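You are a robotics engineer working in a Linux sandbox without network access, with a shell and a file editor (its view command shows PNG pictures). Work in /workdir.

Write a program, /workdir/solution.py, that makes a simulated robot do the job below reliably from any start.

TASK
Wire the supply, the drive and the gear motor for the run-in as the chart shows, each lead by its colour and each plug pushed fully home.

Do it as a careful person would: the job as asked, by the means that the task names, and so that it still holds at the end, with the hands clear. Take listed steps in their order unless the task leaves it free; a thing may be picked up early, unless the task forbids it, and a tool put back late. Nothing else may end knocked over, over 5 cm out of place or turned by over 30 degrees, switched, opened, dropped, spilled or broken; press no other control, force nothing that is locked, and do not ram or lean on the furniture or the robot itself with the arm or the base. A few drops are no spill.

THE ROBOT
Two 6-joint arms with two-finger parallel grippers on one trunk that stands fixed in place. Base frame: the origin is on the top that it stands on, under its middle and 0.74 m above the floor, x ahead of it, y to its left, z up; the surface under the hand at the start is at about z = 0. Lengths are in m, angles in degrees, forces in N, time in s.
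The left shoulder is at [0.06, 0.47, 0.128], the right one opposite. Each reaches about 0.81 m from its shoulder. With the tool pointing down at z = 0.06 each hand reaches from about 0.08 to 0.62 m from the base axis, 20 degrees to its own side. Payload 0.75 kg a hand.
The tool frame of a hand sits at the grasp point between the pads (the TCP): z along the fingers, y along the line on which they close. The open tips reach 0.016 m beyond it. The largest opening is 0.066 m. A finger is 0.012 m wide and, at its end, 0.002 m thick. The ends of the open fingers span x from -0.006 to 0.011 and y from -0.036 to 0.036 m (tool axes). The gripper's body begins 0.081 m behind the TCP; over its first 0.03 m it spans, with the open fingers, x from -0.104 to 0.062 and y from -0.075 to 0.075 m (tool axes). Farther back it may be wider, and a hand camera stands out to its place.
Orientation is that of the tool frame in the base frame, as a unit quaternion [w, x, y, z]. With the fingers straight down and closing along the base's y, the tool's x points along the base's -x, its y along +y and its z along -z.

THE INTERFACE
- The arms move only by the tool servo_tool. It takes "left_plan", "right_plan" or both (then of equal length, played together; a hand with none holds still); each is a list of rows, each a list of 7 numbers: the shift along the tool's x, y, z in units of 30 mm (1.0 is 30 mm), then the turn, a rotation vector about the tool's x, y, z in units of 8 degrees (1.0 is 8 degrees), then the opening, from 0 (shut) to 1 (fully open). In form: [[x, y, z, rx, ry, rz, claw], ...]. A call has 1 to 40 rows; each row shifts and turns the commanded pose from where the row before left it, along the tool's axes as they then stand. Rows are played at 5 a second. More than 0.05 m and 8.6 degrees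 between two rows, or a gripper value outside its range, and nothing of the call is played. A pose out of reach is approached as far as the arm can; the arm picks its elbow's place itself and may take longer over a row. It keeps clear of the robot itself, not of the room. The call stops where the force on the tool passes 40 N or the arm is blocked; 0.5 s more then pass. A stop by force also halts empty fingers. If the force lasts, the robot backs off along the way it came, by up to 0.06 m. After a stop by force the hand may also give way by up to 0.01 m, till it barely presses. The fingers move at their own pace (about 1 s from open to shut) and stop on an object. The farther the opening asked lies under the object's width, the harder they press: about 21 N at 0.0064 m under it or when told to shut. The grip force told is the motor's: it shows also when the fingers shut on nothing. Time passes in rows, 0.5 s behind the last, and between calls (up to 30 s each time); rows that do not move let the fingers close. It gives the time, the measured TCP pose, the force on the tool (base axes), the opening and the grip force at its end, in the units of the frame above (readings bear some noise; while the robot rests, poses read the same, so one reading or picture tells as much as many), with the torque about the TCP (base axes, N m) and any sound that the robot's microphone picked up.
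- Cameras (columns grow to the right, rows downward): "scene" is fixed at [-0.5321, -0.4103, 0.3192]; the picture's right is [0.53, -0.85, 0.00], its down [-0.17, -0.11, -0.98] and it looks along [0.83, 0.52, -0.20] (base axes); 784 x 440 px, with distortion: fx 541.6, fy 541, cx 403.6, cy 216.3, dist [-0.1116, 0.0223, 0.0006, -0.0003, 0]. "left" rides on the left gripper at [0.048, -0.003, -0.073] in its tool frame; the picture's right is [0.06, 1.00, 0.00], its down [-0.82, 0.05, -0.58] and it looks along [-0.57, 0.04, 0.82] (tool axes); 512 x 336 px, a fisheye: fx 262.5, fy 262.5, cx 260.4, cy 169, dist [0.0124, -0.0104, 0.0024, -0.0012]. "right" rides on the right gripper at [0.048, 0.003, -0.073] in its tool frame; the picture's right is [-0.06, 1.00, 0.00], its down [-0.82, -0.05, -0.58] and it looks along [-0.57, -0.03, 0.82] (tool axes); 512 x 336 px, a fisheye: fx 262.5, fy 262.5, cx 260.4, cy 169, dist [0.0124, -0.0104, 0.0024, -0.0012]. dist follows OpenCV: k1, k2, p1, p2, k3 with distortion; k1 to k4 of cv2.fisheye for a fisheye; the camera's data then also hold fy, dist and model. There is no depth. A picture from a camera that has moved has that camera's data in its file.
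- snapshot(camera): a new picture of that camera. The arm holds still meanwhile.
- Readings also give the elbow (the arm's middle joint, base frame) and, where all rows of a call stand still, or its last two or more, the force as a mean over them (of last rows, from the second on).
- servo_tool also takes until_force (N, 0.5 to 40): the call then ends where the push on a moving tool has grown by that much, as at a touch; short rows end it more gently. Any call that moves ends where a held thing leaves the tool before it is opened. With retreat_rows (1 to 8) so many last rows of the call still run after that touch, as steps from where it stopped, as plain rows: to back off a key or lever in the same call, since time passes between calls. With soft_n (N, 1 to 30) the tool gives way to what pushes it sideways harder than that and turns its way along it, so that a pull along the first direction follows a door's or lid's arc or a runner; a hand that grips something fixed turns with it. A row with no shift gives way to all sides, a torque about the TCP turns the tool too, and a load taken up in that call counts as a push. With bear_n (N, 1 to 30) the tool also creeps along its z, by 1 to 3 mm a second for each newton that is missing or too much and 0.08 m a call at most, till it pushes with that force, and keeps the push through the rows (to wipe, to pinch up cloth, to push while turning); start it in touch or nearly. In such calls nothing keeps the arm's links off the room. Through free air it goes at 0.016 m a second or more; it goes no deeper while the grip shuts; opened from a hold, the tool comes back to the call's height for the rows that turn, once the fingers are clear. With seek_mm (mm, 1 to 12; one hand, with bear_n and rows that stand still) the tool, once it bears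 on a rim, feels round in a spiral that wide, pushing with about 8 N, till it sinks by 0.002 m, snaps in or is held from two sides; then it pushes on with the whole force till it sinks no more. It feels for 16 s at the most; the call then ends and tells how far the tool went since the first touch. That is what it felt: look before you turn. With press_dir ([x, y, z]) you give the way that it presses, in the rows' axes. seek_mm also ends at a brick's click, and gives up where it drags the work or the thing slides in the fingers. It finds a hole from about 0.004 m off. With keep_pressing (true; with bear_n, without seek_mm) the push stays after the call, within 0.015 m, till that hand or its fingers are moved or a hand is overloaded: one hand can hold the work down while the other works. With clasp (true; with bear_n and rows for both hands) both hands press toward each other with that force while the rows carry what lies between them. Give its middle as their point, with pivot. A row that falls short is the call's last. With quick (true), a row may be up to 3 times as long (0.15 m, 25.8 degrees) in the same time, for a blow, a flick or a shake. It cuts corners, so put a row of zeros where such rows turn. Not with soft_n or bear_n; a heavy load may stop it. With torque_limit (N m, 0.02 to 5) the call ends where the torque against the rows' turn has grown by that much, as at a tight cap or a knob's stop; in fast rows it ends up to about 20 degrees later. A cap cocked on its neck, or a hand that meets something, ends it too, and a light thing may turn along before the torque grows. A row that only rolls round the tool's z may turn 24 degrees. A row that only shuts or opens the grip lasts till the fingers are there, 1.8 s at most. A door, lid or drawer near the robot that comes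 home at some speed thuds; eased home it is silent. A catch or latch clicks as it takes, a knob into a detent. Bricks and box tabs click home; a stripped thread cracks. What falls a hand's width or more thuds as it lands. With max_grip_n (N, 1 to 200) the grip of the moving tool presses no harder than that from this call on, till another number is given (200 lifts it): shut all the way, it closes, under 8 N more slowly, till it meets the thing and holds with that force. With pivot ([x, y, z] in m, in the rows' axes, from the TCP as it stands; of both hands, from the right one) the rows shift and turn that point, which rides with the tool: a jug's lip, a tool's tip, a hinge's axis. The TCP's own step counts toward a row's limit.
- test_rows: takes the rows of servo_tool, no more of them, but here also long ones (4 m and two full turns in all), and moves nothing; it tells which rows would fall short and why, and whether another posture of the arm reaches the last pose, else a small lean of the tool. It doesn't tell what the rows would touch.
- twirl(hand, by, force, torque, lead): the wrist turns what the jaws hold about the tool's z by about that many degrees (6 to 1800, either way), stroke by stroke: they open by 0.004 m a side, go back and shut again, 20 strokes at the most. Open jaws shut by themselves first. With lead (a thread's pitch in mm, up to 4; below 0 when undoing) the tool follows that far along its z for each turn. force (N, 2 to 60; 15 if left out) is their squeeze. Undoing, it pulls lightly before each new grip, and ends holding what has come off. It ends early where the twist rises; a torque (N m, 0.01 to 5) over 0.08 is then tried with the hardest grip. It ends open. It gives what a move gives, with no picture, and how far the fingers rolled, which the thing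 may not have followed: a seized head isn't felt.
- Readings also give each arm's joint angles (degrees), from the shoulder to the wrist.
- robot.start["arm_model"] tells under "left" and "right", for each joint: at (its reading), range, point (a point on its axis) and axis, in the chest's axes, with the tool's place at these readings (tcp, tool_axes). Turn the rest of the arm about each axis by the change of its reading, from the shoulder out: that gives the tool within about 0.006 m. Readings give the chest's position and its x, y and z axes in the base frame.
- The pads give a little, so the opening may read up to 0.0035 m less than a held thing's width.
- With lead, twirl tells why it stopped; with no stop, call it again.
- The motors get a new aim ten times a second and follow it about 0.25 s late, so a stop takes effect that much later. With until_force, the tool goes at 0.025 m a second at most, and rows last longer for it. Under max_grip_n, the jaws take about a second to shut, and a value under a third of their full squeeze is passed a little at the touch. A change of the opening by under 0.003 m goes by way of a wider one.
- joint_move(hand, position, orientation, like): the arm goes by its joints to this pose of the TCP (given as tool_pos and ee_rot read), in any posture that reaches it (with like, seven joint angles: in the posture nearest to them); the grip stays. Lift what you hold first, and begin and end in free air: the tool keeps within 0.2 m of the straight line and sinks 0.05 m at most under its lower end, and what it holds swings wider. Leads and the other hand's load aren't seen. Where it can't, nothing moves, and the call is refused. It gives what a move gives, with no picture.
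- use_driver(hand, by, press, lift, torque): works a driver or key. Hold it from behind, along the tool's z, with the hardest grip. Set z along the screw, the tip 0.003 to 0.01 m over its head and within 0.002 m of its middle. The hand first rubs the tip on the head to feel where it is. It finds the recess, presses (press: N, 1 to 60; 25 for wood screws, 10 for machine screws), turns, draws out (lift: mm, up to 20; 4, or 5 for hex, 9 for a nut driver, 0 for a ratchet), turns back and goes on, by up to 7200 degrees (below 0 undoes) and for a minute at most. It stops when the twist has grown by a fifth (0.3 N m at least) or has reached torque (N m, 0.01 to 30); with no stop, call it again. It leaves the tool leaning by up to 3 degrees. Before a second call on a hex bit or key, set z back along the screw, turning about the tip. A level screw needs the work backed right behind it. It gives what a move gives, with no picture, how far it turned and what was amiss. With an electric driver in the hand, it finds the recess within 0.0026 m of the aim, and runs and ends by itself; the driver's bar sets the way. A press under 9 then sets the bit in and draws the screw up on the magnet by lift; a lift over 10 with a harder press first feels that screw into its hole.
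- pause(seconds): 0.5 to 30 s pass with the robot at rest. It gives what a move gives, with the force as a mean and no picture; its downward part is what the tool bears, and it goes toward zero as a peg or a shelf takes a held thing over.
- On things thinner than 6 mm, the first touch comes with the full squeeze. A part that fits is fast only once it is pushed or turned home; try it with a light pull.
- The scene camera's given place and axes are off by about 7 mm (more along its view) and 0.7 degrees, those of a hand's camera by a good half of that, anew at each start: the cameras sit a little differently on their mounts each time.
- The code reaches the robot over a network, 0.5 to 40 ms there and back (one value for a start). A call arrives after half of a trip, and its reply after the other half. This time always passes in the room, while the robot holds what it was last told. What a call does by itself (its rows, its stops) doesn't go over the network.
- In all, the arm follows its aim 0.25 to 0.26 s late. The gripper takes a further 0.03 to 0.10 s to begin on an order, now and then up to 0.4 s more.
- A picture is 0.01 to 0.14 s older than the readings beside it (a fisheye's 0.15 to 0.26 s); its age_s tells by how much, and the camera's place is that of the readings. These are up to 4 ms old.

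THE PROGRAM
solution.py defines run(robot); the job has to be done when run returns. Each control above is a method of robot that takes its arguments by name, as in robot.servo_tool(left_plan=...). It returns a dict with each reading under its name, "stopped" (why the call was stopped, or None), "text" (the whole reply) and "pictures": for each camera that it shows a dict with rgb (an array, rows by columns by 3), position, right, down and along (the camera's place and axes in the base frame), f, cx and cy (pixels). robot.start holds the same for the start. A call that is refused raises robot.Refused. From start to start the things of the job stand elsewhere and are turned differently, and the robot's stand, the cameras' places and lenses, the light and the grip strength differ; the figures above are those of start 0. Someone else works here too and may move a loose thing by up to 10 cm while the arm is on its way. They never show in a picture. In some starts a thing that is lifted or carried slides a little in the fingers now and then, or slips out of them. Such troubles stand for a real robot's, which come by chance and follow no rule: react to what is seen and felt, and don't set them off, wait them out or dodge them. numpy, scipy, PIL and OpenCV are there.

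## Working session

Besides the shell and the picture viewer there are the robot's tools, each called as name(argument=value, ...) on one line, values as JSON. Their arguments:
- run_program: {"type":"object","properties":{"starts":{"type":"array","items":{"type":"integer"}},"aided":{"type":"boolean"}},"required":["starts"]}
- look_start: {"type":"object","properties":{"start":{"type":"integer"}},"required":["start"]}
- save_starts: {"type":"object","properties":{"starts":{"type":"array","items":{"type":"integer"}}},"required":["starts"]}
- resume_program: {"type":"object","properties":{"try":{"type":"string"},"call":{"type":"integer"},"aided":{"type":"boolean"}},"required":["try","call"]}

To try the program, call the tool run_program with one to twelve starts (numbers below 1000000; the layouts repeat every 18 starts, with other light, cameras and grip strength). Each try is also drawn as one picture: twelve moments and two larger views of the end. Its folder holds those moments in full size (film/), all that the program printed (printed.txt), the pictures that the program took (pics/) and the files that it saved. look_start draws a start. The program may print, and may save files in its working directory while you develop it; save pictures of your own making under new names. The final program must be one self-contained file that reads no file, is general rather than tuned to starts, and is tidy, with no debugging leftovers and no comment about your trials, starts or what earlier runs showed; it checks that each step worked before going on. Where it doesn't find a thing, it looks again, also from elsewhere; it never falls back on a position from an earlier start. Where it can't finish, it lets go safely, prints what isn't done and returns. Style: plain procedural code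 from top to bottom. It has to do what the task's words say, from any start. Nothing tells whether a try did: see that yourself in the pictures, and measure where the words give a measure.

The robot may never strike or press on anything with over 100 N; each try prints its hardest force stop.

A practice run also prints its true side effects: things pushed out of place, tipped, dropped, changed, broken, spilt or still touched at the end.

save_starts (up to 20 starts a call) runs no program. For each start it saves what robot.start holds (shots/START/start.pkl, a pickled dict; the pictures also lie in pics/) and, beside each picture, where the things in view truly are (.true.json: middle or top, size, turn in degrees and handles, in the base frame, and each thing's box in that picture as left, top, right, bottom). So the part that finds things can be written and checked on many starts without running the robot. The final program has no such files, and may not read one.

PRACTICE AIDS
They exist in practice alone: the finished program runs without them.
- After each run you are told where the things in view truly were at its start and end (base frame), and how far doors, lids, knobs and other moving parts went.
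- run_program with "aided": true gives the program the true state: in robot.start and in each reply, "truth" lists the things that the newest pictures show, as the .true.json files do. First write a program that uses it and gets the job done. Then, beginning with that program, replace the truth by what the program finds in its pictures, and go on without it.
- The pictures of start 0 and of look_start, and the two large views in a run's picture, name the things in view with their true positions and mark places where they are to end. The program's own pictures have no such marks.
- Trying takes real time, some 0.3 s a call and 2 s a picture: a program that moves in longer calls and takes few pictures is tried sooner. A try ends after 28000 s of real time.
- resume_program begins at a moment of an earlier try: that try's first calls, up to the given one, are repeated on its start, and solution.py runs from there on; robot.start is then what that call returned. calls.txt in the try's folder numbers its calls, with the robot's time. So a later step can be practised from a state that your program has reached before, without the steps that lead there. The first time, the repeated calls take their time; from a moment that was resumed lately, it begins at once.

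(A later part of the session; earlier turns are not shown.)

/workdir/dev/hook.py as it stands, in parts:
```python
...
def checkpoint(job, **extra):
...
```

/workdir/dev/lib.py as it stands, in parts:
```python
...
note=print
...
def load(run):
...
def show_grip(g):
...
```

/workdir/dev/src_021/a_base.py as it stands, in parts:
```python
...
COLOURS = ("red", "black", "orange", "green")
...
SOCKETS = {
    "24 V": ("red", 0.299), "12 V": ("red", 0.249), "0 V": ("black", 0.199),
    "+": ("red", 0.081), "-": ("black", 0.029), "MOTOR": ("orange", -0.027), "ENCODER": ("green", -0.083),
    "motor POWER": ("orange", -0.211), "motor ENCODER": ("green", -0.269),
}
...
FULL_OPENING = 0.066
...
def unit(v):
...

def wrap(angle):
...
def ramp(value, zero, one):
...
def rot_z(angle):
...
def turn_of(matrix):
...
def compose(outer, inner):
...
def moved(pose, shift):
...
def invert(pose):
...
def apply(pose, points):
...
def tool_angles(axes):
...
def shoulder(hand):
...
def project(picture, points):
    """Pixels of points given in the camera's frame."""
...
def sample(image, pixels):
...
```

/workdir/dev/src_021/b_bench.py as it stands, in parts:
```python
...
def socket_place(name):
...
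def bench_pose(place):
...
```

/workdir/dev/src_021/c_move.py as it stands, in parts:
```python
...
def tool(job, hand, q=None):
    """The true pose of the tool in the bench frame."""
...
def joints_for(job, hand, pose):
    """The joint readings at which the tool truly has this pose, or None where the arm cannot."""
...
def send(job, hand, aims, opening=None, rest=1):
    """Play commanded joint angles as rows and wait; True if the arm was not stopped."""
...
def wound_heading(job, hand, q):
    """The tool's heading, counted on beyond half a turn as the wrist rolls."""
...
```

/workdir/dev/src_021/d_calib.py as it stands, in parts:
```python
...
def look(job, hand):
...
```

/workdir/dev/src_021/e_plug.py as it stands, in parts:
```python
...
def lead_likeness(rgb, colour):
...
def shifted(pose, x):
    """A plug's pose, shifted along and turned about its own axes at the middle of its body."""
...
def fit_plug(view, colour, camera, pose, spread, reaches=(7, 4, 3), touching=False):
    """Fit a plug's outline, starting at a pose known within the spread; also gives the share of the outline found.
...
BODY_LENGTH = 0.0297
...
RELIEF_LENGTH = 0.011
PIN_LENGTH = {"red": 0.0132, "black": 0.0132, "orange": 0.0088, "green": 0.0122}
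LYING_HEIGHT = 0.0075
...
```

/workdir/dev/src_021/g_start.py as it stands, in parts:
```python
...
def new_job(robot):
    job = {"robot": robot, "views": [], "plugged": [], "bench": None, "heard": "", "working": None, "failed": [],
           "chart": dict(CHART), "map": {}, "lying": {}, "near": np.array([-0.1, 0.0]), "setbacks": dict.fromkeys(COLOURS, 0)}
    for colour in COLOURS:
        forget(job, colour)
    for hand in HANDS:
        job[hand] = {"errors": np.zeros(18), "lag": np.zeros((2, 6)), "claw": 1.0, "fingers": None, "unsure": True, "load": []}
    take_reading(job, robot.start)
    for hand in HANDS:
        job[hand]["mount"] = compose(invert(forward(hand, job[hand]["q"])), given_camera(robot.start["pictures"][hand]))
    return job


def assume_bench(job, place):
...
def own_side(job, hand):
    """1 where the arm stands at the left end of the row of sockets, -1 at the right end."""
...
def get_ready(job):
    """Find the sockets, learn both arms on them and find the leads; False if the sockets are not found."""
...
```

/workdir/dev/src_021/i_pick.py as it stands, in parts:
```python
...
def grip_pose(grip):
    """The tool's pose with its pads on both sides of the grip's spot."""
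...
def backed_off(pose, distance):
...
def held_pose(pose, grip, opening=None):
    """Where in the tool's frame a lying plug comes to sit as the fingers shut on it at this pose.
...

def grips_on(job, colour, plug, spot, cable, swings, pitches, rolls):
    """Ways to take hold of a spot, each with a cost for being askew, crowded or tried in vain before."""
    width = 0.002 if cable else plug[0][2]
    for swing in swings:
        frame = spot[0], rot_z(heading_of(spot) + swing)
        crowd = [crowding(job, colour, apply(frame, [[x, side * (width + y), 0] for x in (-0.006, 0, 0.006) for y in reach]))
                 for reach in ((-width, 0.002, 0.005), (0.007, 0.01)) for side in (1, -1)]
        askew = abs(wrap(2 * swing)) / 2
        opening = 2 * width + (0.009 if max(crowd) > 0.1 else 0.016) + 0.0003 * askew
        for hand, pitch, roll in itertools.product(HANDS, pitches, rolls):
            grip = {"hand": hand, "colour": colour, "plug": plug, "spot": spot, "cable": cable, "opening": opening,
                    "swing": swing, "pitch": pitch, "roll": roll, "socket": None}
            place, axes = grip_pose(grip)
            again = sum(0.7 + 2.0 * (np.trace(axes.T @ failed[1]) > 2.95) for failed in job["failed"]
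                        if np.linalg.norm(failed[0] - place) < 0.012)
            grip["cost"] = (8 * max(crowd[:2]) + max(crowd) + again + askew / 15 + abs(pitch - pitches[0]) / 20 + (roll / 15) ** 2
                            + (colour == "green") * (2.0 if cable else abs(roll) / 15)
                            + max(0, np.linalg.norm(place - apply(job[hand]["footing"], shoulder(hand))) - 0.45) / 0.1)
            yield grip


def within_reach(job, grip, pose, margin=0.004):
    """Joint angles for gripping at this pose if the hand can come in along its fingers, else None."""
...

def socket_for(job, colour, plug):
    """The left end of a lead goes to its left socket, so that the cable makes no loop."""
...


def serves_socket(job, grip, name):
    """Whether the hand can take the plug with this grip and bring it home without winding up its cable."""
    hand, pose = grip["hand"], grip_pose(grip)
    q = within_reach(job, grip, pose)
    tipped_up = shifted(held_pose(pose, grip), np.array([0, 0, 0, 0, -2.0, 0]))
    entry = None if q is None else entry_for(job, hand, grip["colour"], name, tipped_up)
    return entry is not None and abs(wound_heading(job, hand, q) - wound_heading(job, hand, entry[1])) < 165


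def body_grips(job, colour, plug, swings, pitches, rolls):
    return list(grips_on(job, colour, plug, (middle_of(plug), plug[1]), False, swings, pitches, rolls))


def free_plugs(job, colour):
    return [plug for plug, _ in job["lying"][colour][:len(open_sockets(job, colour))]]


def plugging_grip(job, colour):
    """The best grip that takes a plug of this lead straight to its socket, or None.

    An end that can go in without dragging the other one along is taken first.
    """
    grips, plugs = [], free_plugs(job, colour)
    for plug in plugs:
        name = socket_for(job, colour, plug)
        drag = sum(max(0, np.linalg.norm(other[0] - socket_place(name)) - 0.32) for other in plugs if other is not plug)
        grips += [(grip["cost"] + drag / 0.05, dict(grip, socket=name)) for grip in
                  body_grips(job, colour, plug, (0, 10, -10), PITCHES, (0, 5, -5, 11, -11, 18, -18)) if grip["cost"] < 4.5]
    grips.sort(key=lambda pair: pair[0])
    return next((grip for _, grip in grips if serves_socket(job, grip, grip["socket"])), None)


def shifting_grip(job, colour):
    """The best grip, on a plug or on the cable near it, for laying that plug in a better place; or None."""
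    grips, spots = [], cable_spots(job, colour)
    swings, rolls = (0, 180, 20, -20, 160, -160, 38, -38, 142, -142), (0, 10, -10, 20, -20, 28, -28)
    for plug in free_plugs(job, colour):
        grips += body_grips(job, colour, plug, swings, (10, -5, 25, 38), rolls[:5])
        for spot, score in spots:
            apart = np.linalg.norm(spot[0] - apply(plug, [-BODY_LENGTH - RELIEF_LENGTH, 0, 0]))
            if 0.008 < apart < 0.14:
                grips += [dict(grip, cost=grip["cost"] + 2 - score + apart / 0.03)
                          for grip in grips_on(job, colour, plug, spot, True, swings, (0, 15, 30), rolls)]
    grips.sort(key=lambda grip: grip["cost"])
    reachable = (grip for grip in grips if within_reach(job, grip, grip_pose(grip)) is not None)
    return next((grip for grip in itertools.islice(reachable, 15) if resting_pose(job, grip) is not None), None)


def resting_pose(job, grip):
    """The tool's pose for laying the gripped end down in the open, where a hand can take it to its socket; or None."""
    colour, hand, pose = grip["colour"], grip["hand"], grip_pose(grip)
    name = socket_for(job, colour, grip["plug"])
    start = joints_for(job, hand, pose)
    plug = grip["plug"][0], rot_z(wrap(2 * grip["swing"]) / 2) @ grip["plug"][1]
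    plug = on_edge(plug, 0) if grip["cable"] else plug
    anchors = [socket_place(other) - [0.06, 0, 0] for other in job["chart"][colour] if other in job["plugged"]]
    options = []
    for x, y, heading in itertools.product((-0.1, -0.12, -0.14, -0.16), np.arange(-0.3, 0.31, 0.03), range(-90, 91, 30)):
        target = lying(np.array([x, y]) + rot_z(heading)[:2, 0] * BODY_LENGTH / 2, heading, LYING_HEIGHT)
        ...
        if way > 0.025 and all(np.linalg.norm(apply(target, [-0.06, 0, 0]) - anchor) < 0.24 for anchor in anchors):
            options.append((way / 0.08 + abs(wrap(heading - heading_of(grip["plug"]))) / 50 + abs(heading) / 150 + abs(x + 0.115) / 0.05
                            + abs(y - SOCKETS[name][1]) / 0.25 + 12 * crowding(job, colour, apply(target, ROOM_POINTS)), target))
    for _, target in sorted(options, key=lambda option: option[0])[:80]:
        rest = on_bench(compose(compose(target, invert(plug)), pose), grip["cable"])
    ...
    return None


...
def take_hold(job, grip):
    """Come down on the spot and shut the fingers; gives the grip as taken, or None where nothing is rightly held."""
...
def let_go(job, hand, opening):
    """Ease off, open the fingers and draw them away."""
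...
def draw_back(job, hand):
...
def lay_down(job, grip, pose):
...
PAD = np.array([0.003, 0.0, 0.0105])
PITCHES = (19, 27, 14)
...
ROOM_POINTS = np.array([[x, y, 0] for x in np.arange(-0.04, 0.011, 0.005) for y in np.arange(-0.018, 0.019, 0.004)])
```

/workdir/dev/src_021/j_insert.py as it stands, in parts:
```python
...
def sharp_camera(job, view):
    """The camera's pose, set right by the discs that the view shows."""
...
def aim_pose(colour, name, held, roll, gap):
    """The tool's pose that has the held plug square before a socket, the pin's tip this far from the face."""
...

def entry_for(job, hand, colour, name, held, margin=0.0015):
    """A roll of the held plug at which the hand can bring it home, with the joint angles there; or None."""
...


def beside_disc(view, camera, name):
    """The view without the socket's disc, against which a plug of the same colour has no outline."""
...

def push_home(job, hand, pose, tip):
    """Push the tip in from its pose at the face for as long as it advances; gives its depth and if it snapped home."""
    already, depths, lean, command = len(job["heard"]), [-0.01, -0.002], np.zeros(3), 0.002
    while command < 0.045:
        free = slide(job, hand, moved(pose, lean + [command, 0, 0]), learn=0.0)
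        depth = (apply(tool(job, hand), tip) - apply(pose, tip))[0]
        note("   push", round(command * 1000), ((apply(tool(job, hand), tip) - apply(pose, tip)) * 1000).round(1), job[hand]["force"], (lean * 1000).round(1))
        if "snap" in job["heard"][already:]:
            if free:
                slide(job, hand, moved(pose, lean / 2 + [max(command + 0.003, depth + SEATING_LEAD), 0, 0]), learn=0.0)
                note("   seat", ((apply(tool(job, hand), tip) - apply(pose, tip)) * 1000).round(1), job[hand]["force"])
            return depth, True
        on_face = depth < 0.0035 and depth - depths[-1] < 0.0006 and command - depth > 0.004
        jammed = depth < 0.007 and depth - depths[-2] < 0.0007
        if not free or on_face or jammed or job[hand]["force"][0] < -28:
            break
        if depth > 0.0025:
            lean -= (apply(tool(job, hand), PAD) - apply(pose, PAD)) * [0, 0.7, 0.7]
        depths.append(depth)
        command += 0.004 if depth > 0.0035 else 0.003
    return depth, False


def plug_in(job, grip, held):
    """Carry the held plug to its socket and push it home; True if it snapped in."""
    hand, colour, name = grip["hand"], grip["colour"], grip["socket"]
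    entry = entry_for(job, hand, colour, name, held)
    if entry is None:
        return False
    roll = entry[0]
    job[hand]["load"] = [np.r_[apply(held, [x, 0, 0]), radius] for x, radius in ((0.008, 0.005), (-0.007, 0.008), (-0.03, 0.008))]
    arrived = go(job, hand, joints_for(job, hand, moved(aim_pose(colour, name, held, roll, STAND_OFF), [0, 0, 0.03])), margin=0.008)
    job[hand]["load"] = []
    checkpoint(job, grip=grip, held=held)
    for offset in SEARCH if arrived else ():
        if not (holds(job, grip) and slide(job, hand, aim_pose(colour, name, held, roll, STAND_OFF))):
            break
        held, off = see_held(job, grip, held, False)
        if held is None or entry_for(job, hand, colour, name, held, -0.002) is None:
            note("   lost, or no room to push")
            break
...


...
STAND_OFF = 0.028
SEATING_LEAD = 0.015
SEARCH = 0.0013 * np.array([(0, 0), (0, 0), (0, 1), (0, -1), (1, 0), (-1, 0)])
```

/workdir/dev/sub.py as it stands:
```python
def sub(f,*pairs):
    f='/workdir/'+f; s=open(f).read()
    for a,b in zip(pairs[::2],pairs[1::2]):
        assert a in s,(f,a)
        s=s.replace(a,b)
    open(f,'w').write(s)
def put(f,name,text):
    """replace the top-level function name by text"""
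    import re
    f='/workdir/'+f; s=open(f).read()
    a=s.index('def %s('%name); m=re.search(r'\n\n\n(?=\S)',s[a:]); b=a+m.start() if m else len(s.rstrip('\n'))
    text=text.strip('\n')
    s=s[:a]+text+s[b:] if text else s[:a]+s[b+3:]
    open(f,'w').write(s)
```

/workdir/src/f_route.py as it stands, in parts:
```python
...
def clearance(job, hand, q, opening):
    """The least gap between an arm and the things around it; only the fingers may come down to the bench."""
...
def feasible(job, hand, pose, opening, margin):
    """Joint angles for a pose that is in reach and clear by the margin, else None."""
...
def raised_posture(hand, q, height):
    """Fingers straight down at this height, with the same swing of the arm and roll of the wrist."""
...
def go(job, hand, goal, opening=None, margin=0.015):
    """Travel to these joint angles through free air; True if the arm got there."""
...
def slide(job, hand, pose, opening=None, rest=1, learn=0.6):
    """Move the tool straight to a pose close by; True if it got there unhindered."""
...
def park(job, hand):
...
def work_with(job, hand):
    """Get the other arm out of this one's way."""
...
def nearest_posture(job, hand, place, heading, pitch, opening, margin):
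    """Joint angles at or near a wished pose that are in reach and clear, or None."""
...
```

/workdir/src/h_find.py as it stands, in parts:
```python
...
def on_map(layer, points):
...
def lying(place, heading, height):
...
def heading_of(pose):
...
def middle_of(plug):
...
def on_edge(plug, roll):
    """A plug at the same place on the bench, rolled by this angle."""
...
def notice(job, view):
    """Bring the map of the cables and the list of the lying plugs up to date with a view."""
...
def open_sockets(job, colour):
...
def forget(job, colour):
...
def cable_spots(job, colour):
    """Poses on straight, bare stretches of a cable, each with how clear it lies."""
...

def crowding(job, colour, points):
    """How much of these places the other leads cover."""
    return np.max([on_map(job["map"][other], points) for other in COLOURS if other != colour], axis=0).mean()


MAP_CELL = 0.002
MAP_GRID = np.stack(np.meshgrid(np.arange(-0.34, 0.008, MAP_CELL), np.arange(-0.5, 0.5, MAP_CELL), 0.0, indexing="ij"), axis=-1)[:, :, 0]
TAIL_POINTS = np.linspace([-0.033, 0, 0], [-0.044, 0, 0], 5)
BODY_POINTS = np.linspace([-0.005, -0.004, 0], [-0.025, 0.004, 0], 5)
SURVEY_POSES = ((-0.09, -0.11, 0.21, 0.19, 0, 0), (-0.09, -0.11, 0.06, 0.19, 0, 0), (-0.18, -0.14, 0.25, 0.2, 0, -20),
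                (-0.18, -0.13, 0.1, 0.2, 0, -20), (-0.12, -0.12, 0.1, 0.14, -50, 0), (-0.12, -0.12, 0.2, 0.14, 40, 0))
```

```bash
cd /workdir; python3 - <<'E'
import sys; sys.path.insert(0,'dev')
from sub import *
# ---- h_find: survey, arcs
put('src/h_find.py','survey','''def free_plugs(job, colour):
    return [plug for plug, _ in job["lying"][colour][:len(open_sockets(job, colour))]]


def socket_for(job, colour, plug):
    """The left end of a lead goes to its left socket, so that the cable makes no loop."""
    names = sorted(open_sockets(job, colour), key=lambda name: SOCKETS[name][1])
    others = [middle_of(other) for other in free_plugs(job, colour) if other is not plug]
    outward = middle_of(plug) - others[0] if others else plug[1][:, 0]
    return names[-1 if outward[1] > 0 else 0]


def next_socket(job, colour):
    return max(open_sockets(job, colour), key=lambda name: abs(SOCKETS[name][1]))


def next_plugs(job, colour):
    """The plugs of a lead that may go in now: that for the outer socket first, unless it keeps failing."""
    return [plug for plug in free_plugs(job, colour)
            if socket_for(job, colour, plug) == next_socket(job, colour) or job["setbacks"][colour] >= PATIENCE]


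def survey(job, colour):
    """Look down on the bench from one place after another, the likeliest first, until a lead's free plugs are found."""
    near = job["expected"].get(colour, before_socket(next_socket(job, colour)))
    places = [(abs(middle - near[0]) / 0.05 + abs(own_side(job, hand) * y - near[1]) / 0.1 + 0.5 * (hand != job["working"])
               + abs(heading) / 15, hand, x, y, z, heading, pitch)
              for hand in HANDS for middle, x, y, z, heading, pitch in SURVEY_POSES]
    for tried, (_, hand, x, y, z, heading, pitch) in enumerate(sorted(places)[:4 + 4 * job["setbacks"][colour]]):
        if len(free_plugs(job, colour)) == len(open_sockets(job, colour)) or (tried > 1 and next_plugs(job, colour)):
            return
        work_with(job, hand)
        side = own_side(job, hand)
        goal = nearest_posture(job, hand, (x, side * y, z), side * heading, pitch, FULL_OPENING, 0.02)
        if goal is not None and go(job, hand, goal, FULL_OPENING):
            notice(job, look(job, hand))
            note("survey", hand, x, y, pitch, [(middle_of(plug)[:2].round(3).tolist(), round(heading_of(plug)), round(float(share), 2)) for plug, share in job["lying"][colour]])
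''')
put('src/h_find.py','crowding','''def crowding(job, colour, points):
    """How much of these places the other leads cover."""
    return np.max([on_map(job["map"][other], points) for other in COLOURS if other != colour], axis=0).mean()


def before_socket(name):
    return socket_place(name) - [0.06, 0, 0]


def beyond_arc(job, colour, place):
    """How far a place lies outside the half ellipse in which a lead hangs once both its plugs are in; inside, below 0."""
    ends = [SOCKETS[name][1] for name in job["chart"][colour]]
    radius, half = CABLE_LENGTH / np.pi, abs(ends[0] - ends[1]) / 2
    out = min(place[0] + BODY_LENGTH + RELIEF_LENGTH, 0) / np.sqrt(2 * radius ** 2 - half ** 2)
    return (np.hypot(out, (place[1] - np.mean(ends)) / half) - 1) * radius


def wired(job):
    return [colour for colour in COLOURS if not open_sockets(job, colour)]


def under_arcs(job, colours, place):
    """How much (0 to 1) the arc of one of these leads hangs in the way of fingers at a place."""
    return max([ramp(abs(beyond_arc(job, colour, place)), 0.04, 0.018) for colour in colours], default=0.0)


def across_arcs(job, place, goal):
    """Whether the arc of a wired lead hangs between two places."""
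    return any(beyond_arc(job, colour, place) * beyond_arc(job, colour, goal) < 0 for colour in wired(job))
''')
sub('src/h_find.py','MAP_CELL = 0.002\n','CABLE_LENGTH = 0.31\nPATIENCE = 4\nMAP_CELL = 0.002\n')
sub('src/g_start.py','"near": np.array([-0.1, 0.0])','"expected": {}')
# ---- i_pick
put('src/i_pick.py','socket_for','')
put('src/i_pick.py','free_plugs','')
sub('src/i_pick.py','''8 * max(crowd[:2]) + max(crowd) + again + askew / 15 + abs(pitch - pitches[0]) / 20 + (roll / 15) ** 2
''','''8 * max(crowd[:2]) + max(crowd) + 5 * under_arcs(job, wired(job), spot[0]) + again
                            + askew / 15 + abs(pitch - pitches[0]) / 20 + (roll / 15) ** 2
''','''                            + (colour == "green") * (2.0 if cable else abs(roll) / 15)
                            + max(0, np.linalg.norm(place - apply(job[hand]["footing"], shoulder(hand))) - 0.45) / 0.1)
''','''                            + (colour == "green") * (2.0 if cable else abs(roll) / 15) + stretch(job, hand, place))
''','''def grips_on(''','''def stretch(job, hand, place):
    """A cost for working far from the shoulder, where the arm is soft."""
    return max(0, np.linalg.norm(place - apply(job[hand]["footing"], shoulder(hand))) - 0.45) / 0.1


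def grips_on(''')
put('src/i_pick.py','serves_socket','''def serves_socket(job, grip, name):
    """Whether the hand can take the plug with this grip and bring it home without winding up its cable."""
    hand, pose = grip["hand"], grip_pose(grip)
    q = within_reach(job, grip, pose)
    for tilt in () if q is None else (-2.5, 2.5):
        held = shifted(held_pose(pose, grip), np.array([0, 0, 0, 0, tilt, 0]))
        entry = entry_for(job, hand, grip["colour"], name, held, 0.0015)
        if entry is None or abs(wound_heading(job, hand, q) - wound_heading(job, hand, entry[1])) > 165:
            return False
    return q is not None
''')
put('src/i_pick.py','plugging_grip','''def is_caught(job, colour, plug):
    """Whether the last plug of a lead lies in another's arc, which its cable would hook on the way to the socket."""
    names = open_sockets(job, colour)
    return len(names) == 1 and any(beyond_arc(job, other, middle_of(plug)) < 0 < beyond_arc(job, other, before_socket(names[0]))
                                   for other in wired(job))


def plugging_grip(job, colour):
    """The best grip that takes a plug of this lead straight to its socket, or None."""
    grips, hardship = [], max(0, job["setbacks"][colour] - PATIENCE)
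    for plug in next_plugs(job, colour):
        name, caught = socket_for(job, colour, plug), is_caught(job, colour, plug)
        grips += [dict(grip, socket=name, cost=grip["cost"] + stretch(job, grip["hand"], socket_place(name)))
                  for grip in body_grips(job, colour, plug, (0, 10, -10), PITCHES, (0, 5, -5, 11, -11, 18, -18))
                  if grip["cost"] + 5 * caught < 4.5 + 1.5 * hardship]
    return next((grip for grip in sorted(grips, key=lambda grip: grip["cost"]) if serves_socket(job, grip, grip["socket"])), None)
''')
put('src/i_pick.py','shifting_grip','''def shifting_grip(job, colour):
    """The best grip, on a plug or on the cable near it, for laying that plug in a better place; or None."""
    grips, spots = [], cable_spots(job, colour)
    swings, rolls = (0, 180, 20, -20, 160, -160, 38, -38, 142, -142), (0, 10, -10, 20, -20, 28, -28)
    for plug in next_plugs(job, colour):
        goal = before_socket(socket_for(job, colour, plug))
        found = body_grips(job, colour, plug, swings, (10, -5, 25, 38), rolls[:5])
        for spot, score in spots:
            apart = np.linalg.norm(spot[0] - apply(plug, [-BODY_LENGTH - RELIEF_LENGTH, 0, 0]))
            if 0.008 < apart < 0.14:
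                found += [dict(grip, cost=grip["cost"] + 2 - score + apart / 0.03)
                          for grip in grips_on(job, colour, plug, spot, True, swings, (0, 15, 30), rolls)]
        caught = is_caught(job, colour, plug)
        grips += [dict(grip, cost=grip["cost"] + 8 * (caught and across_arcs(job, grip["spot"][0], goal))) for grip in found]
    grips.sort(key=lambda grip: grip["cost"])
    reachable = (grip for grip in grips if within_reach(job, grip, grip_pose(grip)) is not None)
    return next((grip for grip in itertools.islice(reachable, 15) if resting_pose(job, grip) is not None), None)


def waiting_cost(job, colour, name, plug):
    """How poor a place it is for a plug to lie in until it is taken to this socket."""
    middle = middle_of(plug)
    return (abs(middle[0] + 0.11) / 0.05 + abs(middle[1] - SOCKETS[name][1]) / 0.12
            + 12 * crowding(job, colour, apply(plug, ROOM_POINTS)) + 5 * under_arcs(job, wired(job), middle))
''')
sub('src/i_pick.py','''    anchors = [socket_place(other) - [0.06, 0, 0] for other in job["chart"][colour] if other in job["plugged"]]
''','''    anchors = [before_socket(other) for other in job["chart"][colour] if other in job["plugged"]]
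    others = [other for other in COLOURS if other != colour]
''','''itertools.product((-0.1, -0.12, -0.14, -0.16), np.arange(-0.3, 0.31, 0.03)''','''itertools.product((-0.08, -0.1, -0.12, -0.14, -0.16), np.arange(-0.3, 0.31, 0.03)''',
'''            options.append((way / 0.08 + abs(wrap(heading - heading_of(grip["plug"]))) / 50 + abs(heading) / 150 + abs(x + 0.115) / 0.05
                            + abs(y - SOCKETS[name][1]) / 0.25 + 12 * crowding(job, colour, apply(target, ROOM_POINTS)), target))
''','''            cost = (waiting_cost(job, colour, name, target) + way / 0.1 + abs(wrap(heading - heading_of(grip["plug"]))) / 50
                    + abs(heading) / 150 + 3 * under_arcs(job, others, (x, y)) + 6 * across_arcs(job, pose[0], (x, y)))
            options.append((cost, target))
''')
# ---- j_insert
sub('src/j_insert.py','def entry_for(job, hand, colour, name, held, margin=0.0015):','def entry_for(job, hand, colour, name, held, margin):')
put('src/j_insert.py','push_home','''def push_home(job, hand, pose, tip):
    """Push the tip in, counted from its pose at the face, until it bears up; gives its depth and if it snapped home."""
    already, lean, snapped = len(job["heard"]), np.zeros(3), False
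    depth = command = (apply(tool(job, hand), tip) - apply(pose, tip))[0]
    while command < 0.045:
        command += 0.002 if snapped else 0.0035
        free = slide(job, hand, moved(pose, lean + [command, 0, 0]), learn=0.0)
        depth = (apply(tool(job, hand), tip) - apply(pose, tip))[0]
        note("   push", round(command * 1000), ((apply(tool(job, hand), tip) - apply(pose, tip)) * 1000).round(1), job[hand]["force"], (lean * 1000).round(1))
        most_push, most_lead = (15, 0.015) if snapped else (12, 0.012) if depth < 0.0035 else (19, 0.026)
        snapped = "snap" in job["heard"][already:]
        if not free or -job[hand]["force"][0] > most_push or command - depth > most_lead:
            break
        if depth > 0.0025 and not snapped:
            lean -= (apply(tool(job, hand), PAD) - apply(pose, PAD)) * [0, 0.7, 0.7]
    return depth, snapped


def carry(job, hand, held, goal):
    job[hand]["load"] = [np.r_[apply(held, [x, 0, 0]), radius] for x, radius in ((0.008, 0.005), (-0.007, 0.008), (-0.03, 0.008))]
    arrived = go(job, hand, goal, margin=0.008)
    job[hand]["load"] = []
    return arrived


def dragged(end, start, goal):
    """The pose in which a lead's free end comes to lie as its other end is led from one place to another."""
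    for place in np.linspace(start, goal, 8):
        apart = (end - place) * [1, 1, 0]
        end = place + unit(apart) * min(np.linalg.norm(apart), LEASH[0] + np.sqrt(max(LEASH[1] ** 2 - place[2] ** 2, 0)))
    return lying(end + unit(apart) * BODY_LENGTH / 2, np.degrees(np.arctan2(apart[1], apart[0])), LYING_HEIGHT)


def pull_through(job, grip, held, end):
    """Draw the lead out and up, so that its other end slides from under the rest and comes to lie before its socket."""
    hand, colour = grip["hand"], grip["colour"]
    name = next(name for name in job["chart"][colour] if name != grip["socket"])
    start, own = middle_of(compose(tool(job, hand), held)), SOCKETS[grip["socket"]][1]
    side, options = np.sign(own - SOCKETS[name][1]), []
    for x, out, z in itertools.product((-0.07, -0.1, -0.13), np.arange(0, 0.17, 0.02), np.arange(0.09, 0.27, 0.025)):
        place = np.array([x, own + side * out, z])
        trailing = dragged(end, start, place)
        options.append((waiting_cost(job, colour, name, trailing) + 4 * across_arcs(job, middle_of(trailing), before_socket(name))
                        + z / 0.25 + out / 0.3 + abs(x + 0.1) / 0.2, place, trailing))
    for _, place, trailing in sorted(options, key=lambda option: option[0]):
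        for heading in (45, 20, 0):
            plug = place + rot_z(side * heading)[:, 0] * BODY_LENGTH / 2, rot_z(side * heading)
            goal = feasible(job, hand, compose(plug, invert(held)), 0.02, 0.02)
            if goal is not None and abs(wound_heading(job, hand, goal) - wound_heading(job, hand, job[hand]["q"])) < 180:
                note("pull to", place, heading, "end", end[:2], "->", middle_of(trailing)[:2], round(heading_of(trailing)))
                job["expected"][colour] = middle_of(trailing)
                return carry(job, hand, held, goal)
    return True
''')
sub('src/j_insert.py','entry = entry_for(job, hand, colour, name, held)\n','entry = entry_for(job, hand, colour, name, held, 0.0)\n',
'''    job[hand]["load"] = [np.r_[apply(held, [x, 0, 0]), radius] for x, radius in ((0.008, 0.005), (-0.007, 0.008), (-0.03, 0.008))]
    arrived = go(job, hand, joints_for(job, hand, moved(aim_pose(colour, name, held, roll, STAND_OFF), [0, 0, 0.03])), margin=0.008)
    job[hand]["load"] = []
''','''    arrived = carry(job, hand, held, joints_for(job, hand, moved(aim_pose(colour, name, held, roll, STAND_OFF), [0, 0, 0.03])))
''','SEATING_LEAD = 0.015\n','LEASH = (0.045, 0.29)\n')
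put('src/j_insert.py','is_home','''def plug_gap(job, view, colour, name):
    """How far the plug's body stands off its socket in a view; None where the socket holds no plug."""
    camera = sharp_camera(job, view)
    home = socket_place(name), np.eye(3)
    plug, share = fit_plug(beside_disc(view, camera, name), colour, camera, home, [0.003, 0.0005, 0.0002, 3, 1, 2], (7, 4, 3))
    shown = lead_likeness(sample(view["image"], project(view, apply(compose(invert(camera), home), BODY_POINTS[2:]))), colour).mean()
    note("   home?", name, round(share, 2), round(shown, 2), ((plug[0] - socket_place(name)) * 1000).round(1), turn_of(plug[1]).round(1))
    return -plug[0][0] if share > 0.35 else 0.0 if shown > 0.5 else None


def confirm(job, colour, name):
    """Look at a socket, and press its plug home if it stands off; True if the plug is in."""
    hand = min(HANDS, key=lambda each: stretch(job, each, socket_place(name)) + 0.8 * (each != job["working"]))
    plug = lying(np.zeros(2), 0, LYING_HEIGHT)
    grip = {"colour": colour, "plug": plug, "spot": (middle_of(plug), plug[1]), "cable": False, "swing": 0, "pitch": 27, "roll": 0}
    held = held_pose(grip_pose(grip), grip)
    at_face, pressed = aim_pose(colour, name, held, 0, 0), False
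    work_with(job, hand)
    for back in (0.05, 0.04, 0.06):
        above = feasible(job, hand, backed_off(moved(at_face, [PIN_LENGTH[colour], 0, 0]), back), 0.034, 0.002)
        if above is None or not go(job, hand, above, 0.034, 0.008):
            continue
        gap = plug_gap(job, look(job, hand), colour, name)
        if gap is not None and gap < (0.003 if pressed else 0.0013):
            return True
        if gap is not None:
            pose, pressed = moved(at_face, [PIN_LENGTH[colour] - gap, 0, 0]), True
            if slide(job, hand, backed_off(pose, 0.006)) and slide(job, hand, pose):
                send(job, hand, [], 0.0, rest=5)
                push_home(job, hand, at_face, apply(held, [PIN_LENGTH[colour], 0, 0]))
            let_go(job, hand, 0.026)
    return False
''')
E
cat > src/k_run.py <<'E'


# ---------------------------------------------------------------- the job

def put_back(job, grip):
    """Lay a plug that did not go in back on the bench."""
    hand = grip["hand"]
    place, axes = tool(job, hand)
    slide(job, hand, (np.r_[min(place[0], -0.055), place[1:]], axes), learn=0.0)
    if job[hand]["opening"] < 0.001:
        let_go(job, hand, grip["opening"])
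    else:
        draw_back(job, hand)
        lay_down(job, grip, resting_pose(job, grip) or grip_pose(grip))


def work_on(job, grip):
    """Take one step with a lead: plug one end in, or lay it where it can be taken.  True if a plug went home."""
    note("GRIP", *show_grip(grip))
    colour, hand, name = grip["colour"], grip["hand"], grip["socket"]
    others = [(plug, 0.6) for plug in free_plugs(job, colour) if plug is not grip["plug"]]
    end = middle_of(others[0][0]) if others else apply(grip["plug"], [-CABLE_LENGTH - 0.06, 0, 0])
    job["expected"][colour] = middle_of(grip["plug"])
    grip = take_hold(job, grip)
    if grip is None:
        return False
    held = held_pose(tool(job, hand), grip, job[hand]["opening"])
    draw_back(job, hand)
    if name is None:
        rest = resting_pose(job, grip) or grip_pose(grip)
        note("lay down at", rest[0], tool_angles(rest[1]))
        lay_down(job, grip, rest)
    elif (len(open_sockets(job, colour)) == 1 or pull_through(job, grip, held, end)) and plug_in(job, grip, held):
        let_go(job, hand, 0.026)
        job["plugged"].append(name)
        check_plug(job, colour, name)
    else:
        put_back(job, grip)
    forget(job, colour)
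    if name not in job["plugged"]:
        job["lying"][colour], job["expected"][colour] = others, tool(job, hand)[0]
    return name in job["plugged"]


def check_plug(job, colour, name):
    if not confirm(job, colour, name):
        job["plugged"].remove(name)
        job["expected"].pop(colour, None)
        job["setbacks"][colour] += 1
        forget(job, colour)


def check_plugs(job):
    """Look at every plug that was put in; True if all are still home."""
    job["heard"], count = "", len(job["plugged"])
    for name in sorted(job["plugged"], key=lambda name: SOCKETS[name][1] * own_side(job, job["working"]), reverse=True):
        check_plug(job, SOCKETS[name][0], name)
    return len(job["plugged"]) == count


def unfinished(job):
    return [colour for colour in COLOURS if open_sockets(job, colour) and job["setbacks"][colour] < MOST_SETBACKS]


def hindrances(job, colour):
    """For each other lead, how much this one's arc would hang in the way of the plug that is to be taken next."""
    return {other: max([under_arcs(job, [colour], middle_of(plug)) for plug in next_plugs(job, other)], default=0.0)
            for other in unfinished(job) if other != colour}


def reluctance(job, colour):
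    """A begun lead comes first, then one that lies free, is in no other's way and need not climb over an arc later."""
    plugs = next_plugs(job, colour)
    crowded = min([12 * crowding(job, colour, apply(plug, ROOM_POINTS)) for plug in plugs], default=2.0)
    behind = any(middle_of(plug)[0] < -0.155 for plug in plugs)
    enclosed = sum(beyond_arc(job, colour, middle_of(plug)) < 0 for other in hindrances(job, colour) for plug in next_plugs(job, other))
    return (3 * sum(hindrances(job, colour).values()) + min(crowded, 2.0) + 0.6 * enclosed - behind
            + 0.7 * max(0, job["setbacks"][colour] - 1) - 5 * (len(open_sockets(job, colour)) == 1))


def wire_up(job):
    while unfinished(job):
        colour = min(unfinished(job), key=lambda each: reluctance(job, each))
        checkpoint(job)
        note("== LEAD", colour, len(job["plugged"]), list(job["setbacks"].values()), {each: round(float(reluctance(job, each)), 1) for each in unfinished(job)})
        survey(job, colour)
        in_way = [other for other, amount in hindrances(job, colour).items() if amount > 0.7 and job["setbacks"][other] < 2]
        if in_way and len(open_sockets(job, colour)) == 2:
            colour = in_way[0]
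            grip = shifting_grip(job, colour)
        else:
            grip = plugging_grip(job, colour) or shifting_grip(job, colour)
        if grip is None:
            note("no grip for", colour)
            forget(job, colour)
        if grip is None or not work_on(job, grip):
            job["setbacks"][colour] += 1
        if "pop" in job["heard"]:
            check_plugs(job)


def run(robot):
    job = new_job(robot)
    if get_ready(job):
        wire_up(job)
        while not check_plugs(job):
            wire_up(job)
    for hand in HANDS:
        park(job, hand)
    for colour in COLOURS:
        for name in open_sockets(job, colour):
            print(f"Not done: the {colour} lead is not plugged into {name}.")


MOST_SETBACKS = 10
E
cat > dev/plan_test.py <<'E'
import sys; sys.path.insert(0,'/workdir/dev')
from lib import *
L=pickle.load(open('/workdir/dev/layouts.pkl','rb'))
def make(s):
    b,P=L[s]; b2=b.copy()
    if s!=11: b2[0]=0.235; b2[2]=0
    job=pickle.load(open('/workdir/runs/021_start1/check35.pkl','rb')); job['expected']={}
    for h in HANDS: job[h]['errors']*=0; job[h]['q']=raised_posture(h,np.zeros(6),0.32)
    assume_bench(job,b2)
    for c in COLOURS:
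        forget(job,c); ends=[]
        for p,h in P[c]:
            p=apply(invert(bench_pose(b2)),apply(bench_pose(b),p)); ends.append(p)
        for (p0,h),p,o in zip(P[c],ends,ends[::-1]):
            if rot_z(h)[:,0]@(p-o)<0: h+=180
            job['lying'][c].append((lying(p+rot_z(h)[:,0]*0.014,h,LYING_HEIGHT),0.9))
        draw(job,c,ends)
    return job
def draw(job,c,ends):
    cell=lambda p:tuple(np.round((p[1::-1]-MAP_GRID[0,0,1::-1])/MAP_CELL).astype(int).tolist())
    cv2.line(job['map'][c],cell(ends[0]),cell(ends[1]),1,2)
    for p,_ in job['lying'][c]: cv2.line(job['map'][c],cell(p[0]),cell(apply(p,[-0.03,0,0])),1,7)
if __name__=='__main__':
  carry=lambda job,hand,held,goal: True
  import lib; lib.carry=carry; lib.note=lambda *a: print('        ',*a)
  for s in eval(sys.argv[1]):
    job=make(s); print('--- layout',s)
    for step in range(20):
        if not unfinished(job): break
        colour=min(unfinished(job),key=lambda e:reluctance(job,e))
        in_way=[o for o,a in hindrances(job,colour).items() if a>0.7 and job['setbacks'][o]<2]
        if in_way and len(open_sockets(job,colour))==2: colour=in_way[0]; g=shifting_grip(job,colour); print('   (in way)',end='')
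        else: g=plugging_grip(job,colour) or shifting_grip(job,colour)
        if g is None: print('   NO GRIP',colour); job['setbacks'][colour]+=1; continue
        print('  ',*show_grip(g)); h=g['hand']
        others=[p for p in free_plugs(job,colour) if p is not g['plug']]
        pose=grip_pose(g)
        if g['socket'] is None:
            rest=resting_pose(job,g); plug=g['plug'][0],rot_z(wrap(2*g['swing'])/2)@g['plug'][1]
            new=on_edge(compose(compose(rest,invert(pose)),plug),0); print('         lay',middle_of(new)[:2],round(heading_of(new)))
            forget(job,colour); job['lying'][colour]=[(new,1)]+[(o,1) for o in others]; job['setbacks'][colour]+=1
            if others: draw(job,colour,[new[0],others[0][0]])
        else:
            if others:
                job[h]['q']=joints_for(job,h,backed_off(pose,0.06)); pull_through(job,g,held_pose(pose,g),middle_of(others[0])); job[h]['q']=raised_posture(h,np.zeros(6),0.32)
                e=job['expected'].get(colour,middle_of(others[0])); sd=-np.sign(SOCKETS[g['socket']][1])
            forget(job,colour); job['plugged'].append(g['socket'])
            if others: job['lying'][colour]=[(lying(e+rot_z(sd*85)[:,0]*0.015,sd*85,LYING_HEIGHT),1)]
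E
export OMP_NUM_THREADS=1; time timeout 550 python3 dev/plan_test.py "range(6)" | sed 's/swing.pitch.roll//; s/ body//; s/open 0.0..//'
```

```text
--- layout 0
   right orange motor POWER [-0.208 -0.178] -98  0 19 -18  cost 1.4
         pull to [-0.07  -0.231  0.265] 45 end [-0.153  0.161] -> [-0.115 -0.075] 106
   right orange MOTOR [-0.115 -0.074] 85  0 19 0  cost 0.2
   left black 0 V [-0.045  0.223] 78  -10 19 -11  cost 1.2
         pull to [-0.13   0.339  0.09 ] 45 end [-0.052 -0.131] -> [-0.07   0.024] -79
   left black - [-0.07   0.024] -85  0 19 5  cost 0.9
   left red 24 V [-0.054  0.334] 79  0 19 -11  cost 0.5
         pull to [-0.07   0.339  0.215] 45 end [-0.123 -0.019] -> [-0.104  0.102] -98
   left red + [-0.104  0.102] -85  0 19 0  cost 0.0
   right green motor ENCODER [-0.138 -0.223] -88  0 19 -5  cost 0.4
         pull to [-0.07  -0.269  0.265] 45 end [-0.189  0.128] -> [-0.122 -0.115] 109
   right green ENCODER [-0.122 -0.115] 85  0 19 0  cost 4.1
--- layout 1
   left red 24 V [-0.171  0.218] 98  -10 19 11  cost 1.2
         pull to [-0.1    0.399  0.09 ] 45 end [-0.124 -0.137] -> [-0.124  0.079] -94
   left red + [-0.124  0.079] -85  0 19 0  cost 0.4
   left black 0 V [-0.048  0.173] 90  -10 19 -11  cost 1.2
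         pull to [-0.13   0.339  0.09 ] 45 end [-0.041 -0.182] -> [-0.069  0.024] -79
   right black - [-0.069  0.024] -85  0 19 5  cost 0.7
   right orange motor POWER [-0.105 -0.233] -92  0 19 0  cost 0.0
         pull to [-0.1   -0.311  0.165] 45 end [-0.094  0.12 ] -> [-0.097 -0.028] 89
   right orange MOTOR [-0.097 -0.027] 85  0 19 0  cost 0.0
   right green motor ENCODER [-0.082 -0.301] -98  10 27 0  cost 1.1
         pull to [-0.13  -0.269  0.24 ] 45 end [-0.017  0.049] -> [-0.057 -0.075] 69
   right green ENCODER [-0.057 -0.074] 85  0 19 -11  cost 1.3
--- layout 2
   right green motor ENCODER [-0.208 -0.089] -95  10 14 -11  cost 2.2
         pull to [-0.07  -0.289  0.24 ] 45 end [-0.175  0.267] -> [-0.124 -0.088] 105
   right green ENCODER [-0.124 -0.088] 85  0 19 0  cost 0.0
   right black 0 V [-0.067  0.272] 93  0 27 -11  cost 5.4
         pull to [-0.13   0.199  0.19 ] 45 end [-0.02  -0.083] -> [-0.032 -0.046] -68
   left black - [-0.032 -0.046] -85  0 19 18  cost 4.0
   left red 24 V [-0.121  0.332] 91  0 19 5  cost 0.1
         pull to [-0.07   0.419  0.09 ] 45 end [-0.116 -0.027] -> [-0.108  0.101] -97
   left red + [-0.108  0.1  ] -85  0 19 0  cost 1.1
   right orange motor POWER [-0.043 -0.216] -83  0 14 11  cost 0.8
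         pull to [-0.13  -0.231  0.24 ] 45 end [-0.086  0.137] -> [-0.097 -0.026] 81
   right orange MOTOR [-0.097 -0.026] 85  0 19 0  cost 0.0
--- layout 3
   right green motor ENCODER [-0.178 -0.207] -90  10 19 -5  cost 1.1
         pull to [-0.07  -0.289  0.24 ] 45 end [-0.178  0.15 ] -> [-0.132 -0.091] 107
   right green ENCODER [-0.132 -0.09 ] 85  0 19 0  cost 0.0
   right black 0 V [-0.06   0.254] 90  -10 27 -11  cost 5.9
         pull to [-0.13   0.199  0.19 ] 45 end [-0.057 -0.103] -> [-0.065 -0.057] -76
   right black - [-0.065 -0.057] -85  0 19 5  cost 4.3
   left red 24 V [-0.101  0.345] 87  0 19 0  cost 0.0
         pull to [-0.07   0.379  0.19 ] 45 end [-0.119 -0.013] -> [-0.106  0.117] -98
   left red + [-0.106  0.117] -85  0 19 0  cost 0.4
   right orange motor POWER [-0.109 -0.29 ] -100  0 19 -5  cost 0.4
         pull to [-0.1   -0.231  0.24 ] 45 end [-0.023  0.049] -> [-0.045 -0.031] 75
   right orange MOTOR [-0.045 -0.031] 85  0 14 -11  cost 0.8
--- layout 4
   left red 24 V [-0.171  0.186] 85  0 19 11  cost 0.5
         pull to [-0.07   0.319  0.215] 45 end [-0.205 -0.171] -> [-0.142  0.09 ] -108
   left red + [-0.142  0.09 ] -85  0 19 0  cost 0.1
   right black 0 V [-0.058  0.185] 95  -10 19 -11  cost 5.3
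   right black - [-0.03  -0.173] -85  10 19 11  cost 1.8
   right orange motor POWER [-0.066 -0.175] -77  0 19 5  cost 0.1
         pull to [-0.13  -0.331  0.115] 45 end [-0.101  0.176] -> [-0.105 -0.021] 85
   right orange MOTOR [-0.105 -0.021] 85  0 19 0  cost 0.1
   right green motor ENCODER [-0.083 -0.308] -77  0 27 0  cost 0.4
         pull to [-0.07  -0.289  0.265] 45 end [-0.161  0.041] -> [-0.115 -0.132] 106
   right green ENCODER [-0.115 -0.132] 85  0 19 0  cost 2.8
--- layout 5
   left red 24 V [-0.095  0.315] 83  0 19 0  cost 0.0
         pull to [-0.1    0.399  0.09 ] 45 end [-0.134 -0.018] -> [-0.125  0.079] -94
   left red + [-0.125  0.079] -85  0 19 0  cost 0.5
   right green motor ENCODER [-0.173 -0.145] -87  10 19 -5  cost 1.1
         pull to [-0.07  -0.289  0.24 ] 45 end [-0.193  0.212] -> [-0.13 -0.09] 107
   right green ENCODER [-0.13 -0.09] 85  0 19 0  cost 0.0
   right orange motor POWER [-0.102 -0.137] -91  0 19 -5  cost 3.0
         pull to [-0.13  -0.231  0.24 ] 45 end [-0.027  0.192] -> [-0.08  -0.029] 76
   right orange MOTOR [-0.08  -0.029] 85  0 19 0  cost 0.0
   left black 0 V [-0.052  0.166] 92  -10 14 -5  cost 1.0
         pull to [-0.13   0.199  0.265] 45 end [-0.041 -0.191] -> [-0.086  0.042] -74
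   right black - [-0.086  0.042] -85  0 14 0  cost 0.8
real	0m11.479s
user	0m10.545s
sys	0m0.219s
```

```bash
cd /workdir; export OMP_NUM_THREADS=1; python3 - <<'E'
import sys; sys.path.insert(0,'dev')
from sub import *
sub('src/j_insert.py','''    side, options = np.sign(own - SOCKETS[name][1]), []
''','''    side, options = np.sign(own - SOCKETS[name][1]), []
    above = [other for other in wired(job) if min(beyond_arc(job, other, place) for place in np.linspace(start, end, 20)) < -0.005]
    below = [other for other in wired(job) if other not in above]
''','''        options.append((waiting_cost(job, colour, name, trailing) + 4 * across_arcs(job, middle_of(trailing), before_socket(name))
                        + z / 0.25 + out / 0.3 + abs(x + 0.1) / 0.2, place, trailing))
''','''        caught = any(beyond_arc(job, other, middle_of(trailing)) * beyond_arc(job, other, before_socket(name)) < 0 for other in above)
        propped = max(under_arcs(job, below, apply(trailing, [-back, 0, 0])) for back in (0.06, 0.09, 0.12))
        options.append((waiting_cost(job, colour, name, trailing) + 5 * caught + 2.5 * propped
                        + z / 0.25 + out / 0.3 + abs(x + 0.1) / 0.2, place, trailing))
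''','''    start, own = middle_of(compose(tool(job, hand), held)), SOCKETS[grip["socket"]][1]
''','''    start, own = middle_of(grip["plug"]), SOCKETS[grip["socket"]][1]
''')
sub('src/k_run.py','''    behind = any(middle_of(plug)[0] < -0.155 for plug in plugs)
''','''    behind = ramp(np.mean([middle_of(plug)[0] for plug in free_plugs(job, colour)] or [0.0]), -0.11, -0.16)
''','+ 0.6 * enclosed - behind\n','+ 0.4 * enclosed - 2 * behind - abs(SOCKETS[next_socket(job, colour)][1]) / 0.2\n')
E
cat > /tmp/b.py <<'E'
import sys; sys.path.insert(0,'/workdir/dev')
from plan_test import *
job=make(3); plug=next_plugs(job,'black')[0]
for g in body_grips(job,'black',plug,(0,-10),(19,),(0,-11,-18)):
    if g['hand']=='left':
        p=grip_pose(g); q=joints_for(job,'left',p); qa=joints_for(job,'left',backed_off(p,0.06))
        print(show_grip(g)[6:],q,None if q is None else clearance(job,'left',q,g['opening']),qa,None if qa is None else clearance(job,'left',qa,g['opening']),serves_socket(job,g,'0 V'))
E
python3 /tmp/b.py
```

```text
('swing/pitch/roll', 0, 19, 0, 'open 0.031 cost 0.0') [ 71.251  14.105 116.828  -6.54   67.253 164.675] -0.01878279572949717 [ 72.211  10.762 108.574  -5.841  78.866 164.187] 0.01653822601636641 False
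('swing/pitch/roll', 0, 19, -11, 'open 0.031 cost 0.5') None None None None False
('swing/pitch/roll', 0, 19, -18, 'open 0.031 cost 1.4') None None None None False
('swing/pitch/roll', -10, 19, 0, 'open 0.034 cost 0.7') [ 72.951  13.448 117.86   -9.349  66.016 157.988] -0.012801230115372458 [ 74.328   9.854 109.873  -8.324  77.632 157.285] 0.020622571478495458 False
('swing/pitch/roll', -10, 19, -11, 'open 0.034 cost 1.2') [ 78.799  11.405 121.569 -18.79   62.703 171.555] 0.010654630530138702 [ 81.597   7.098 114.426 -16.555  74.289 170.106] 0.040058948827762994 False
('swing/pitch/roll', -10, 19, -18, 'open 0.034 cost 2.1') None None None None False
```

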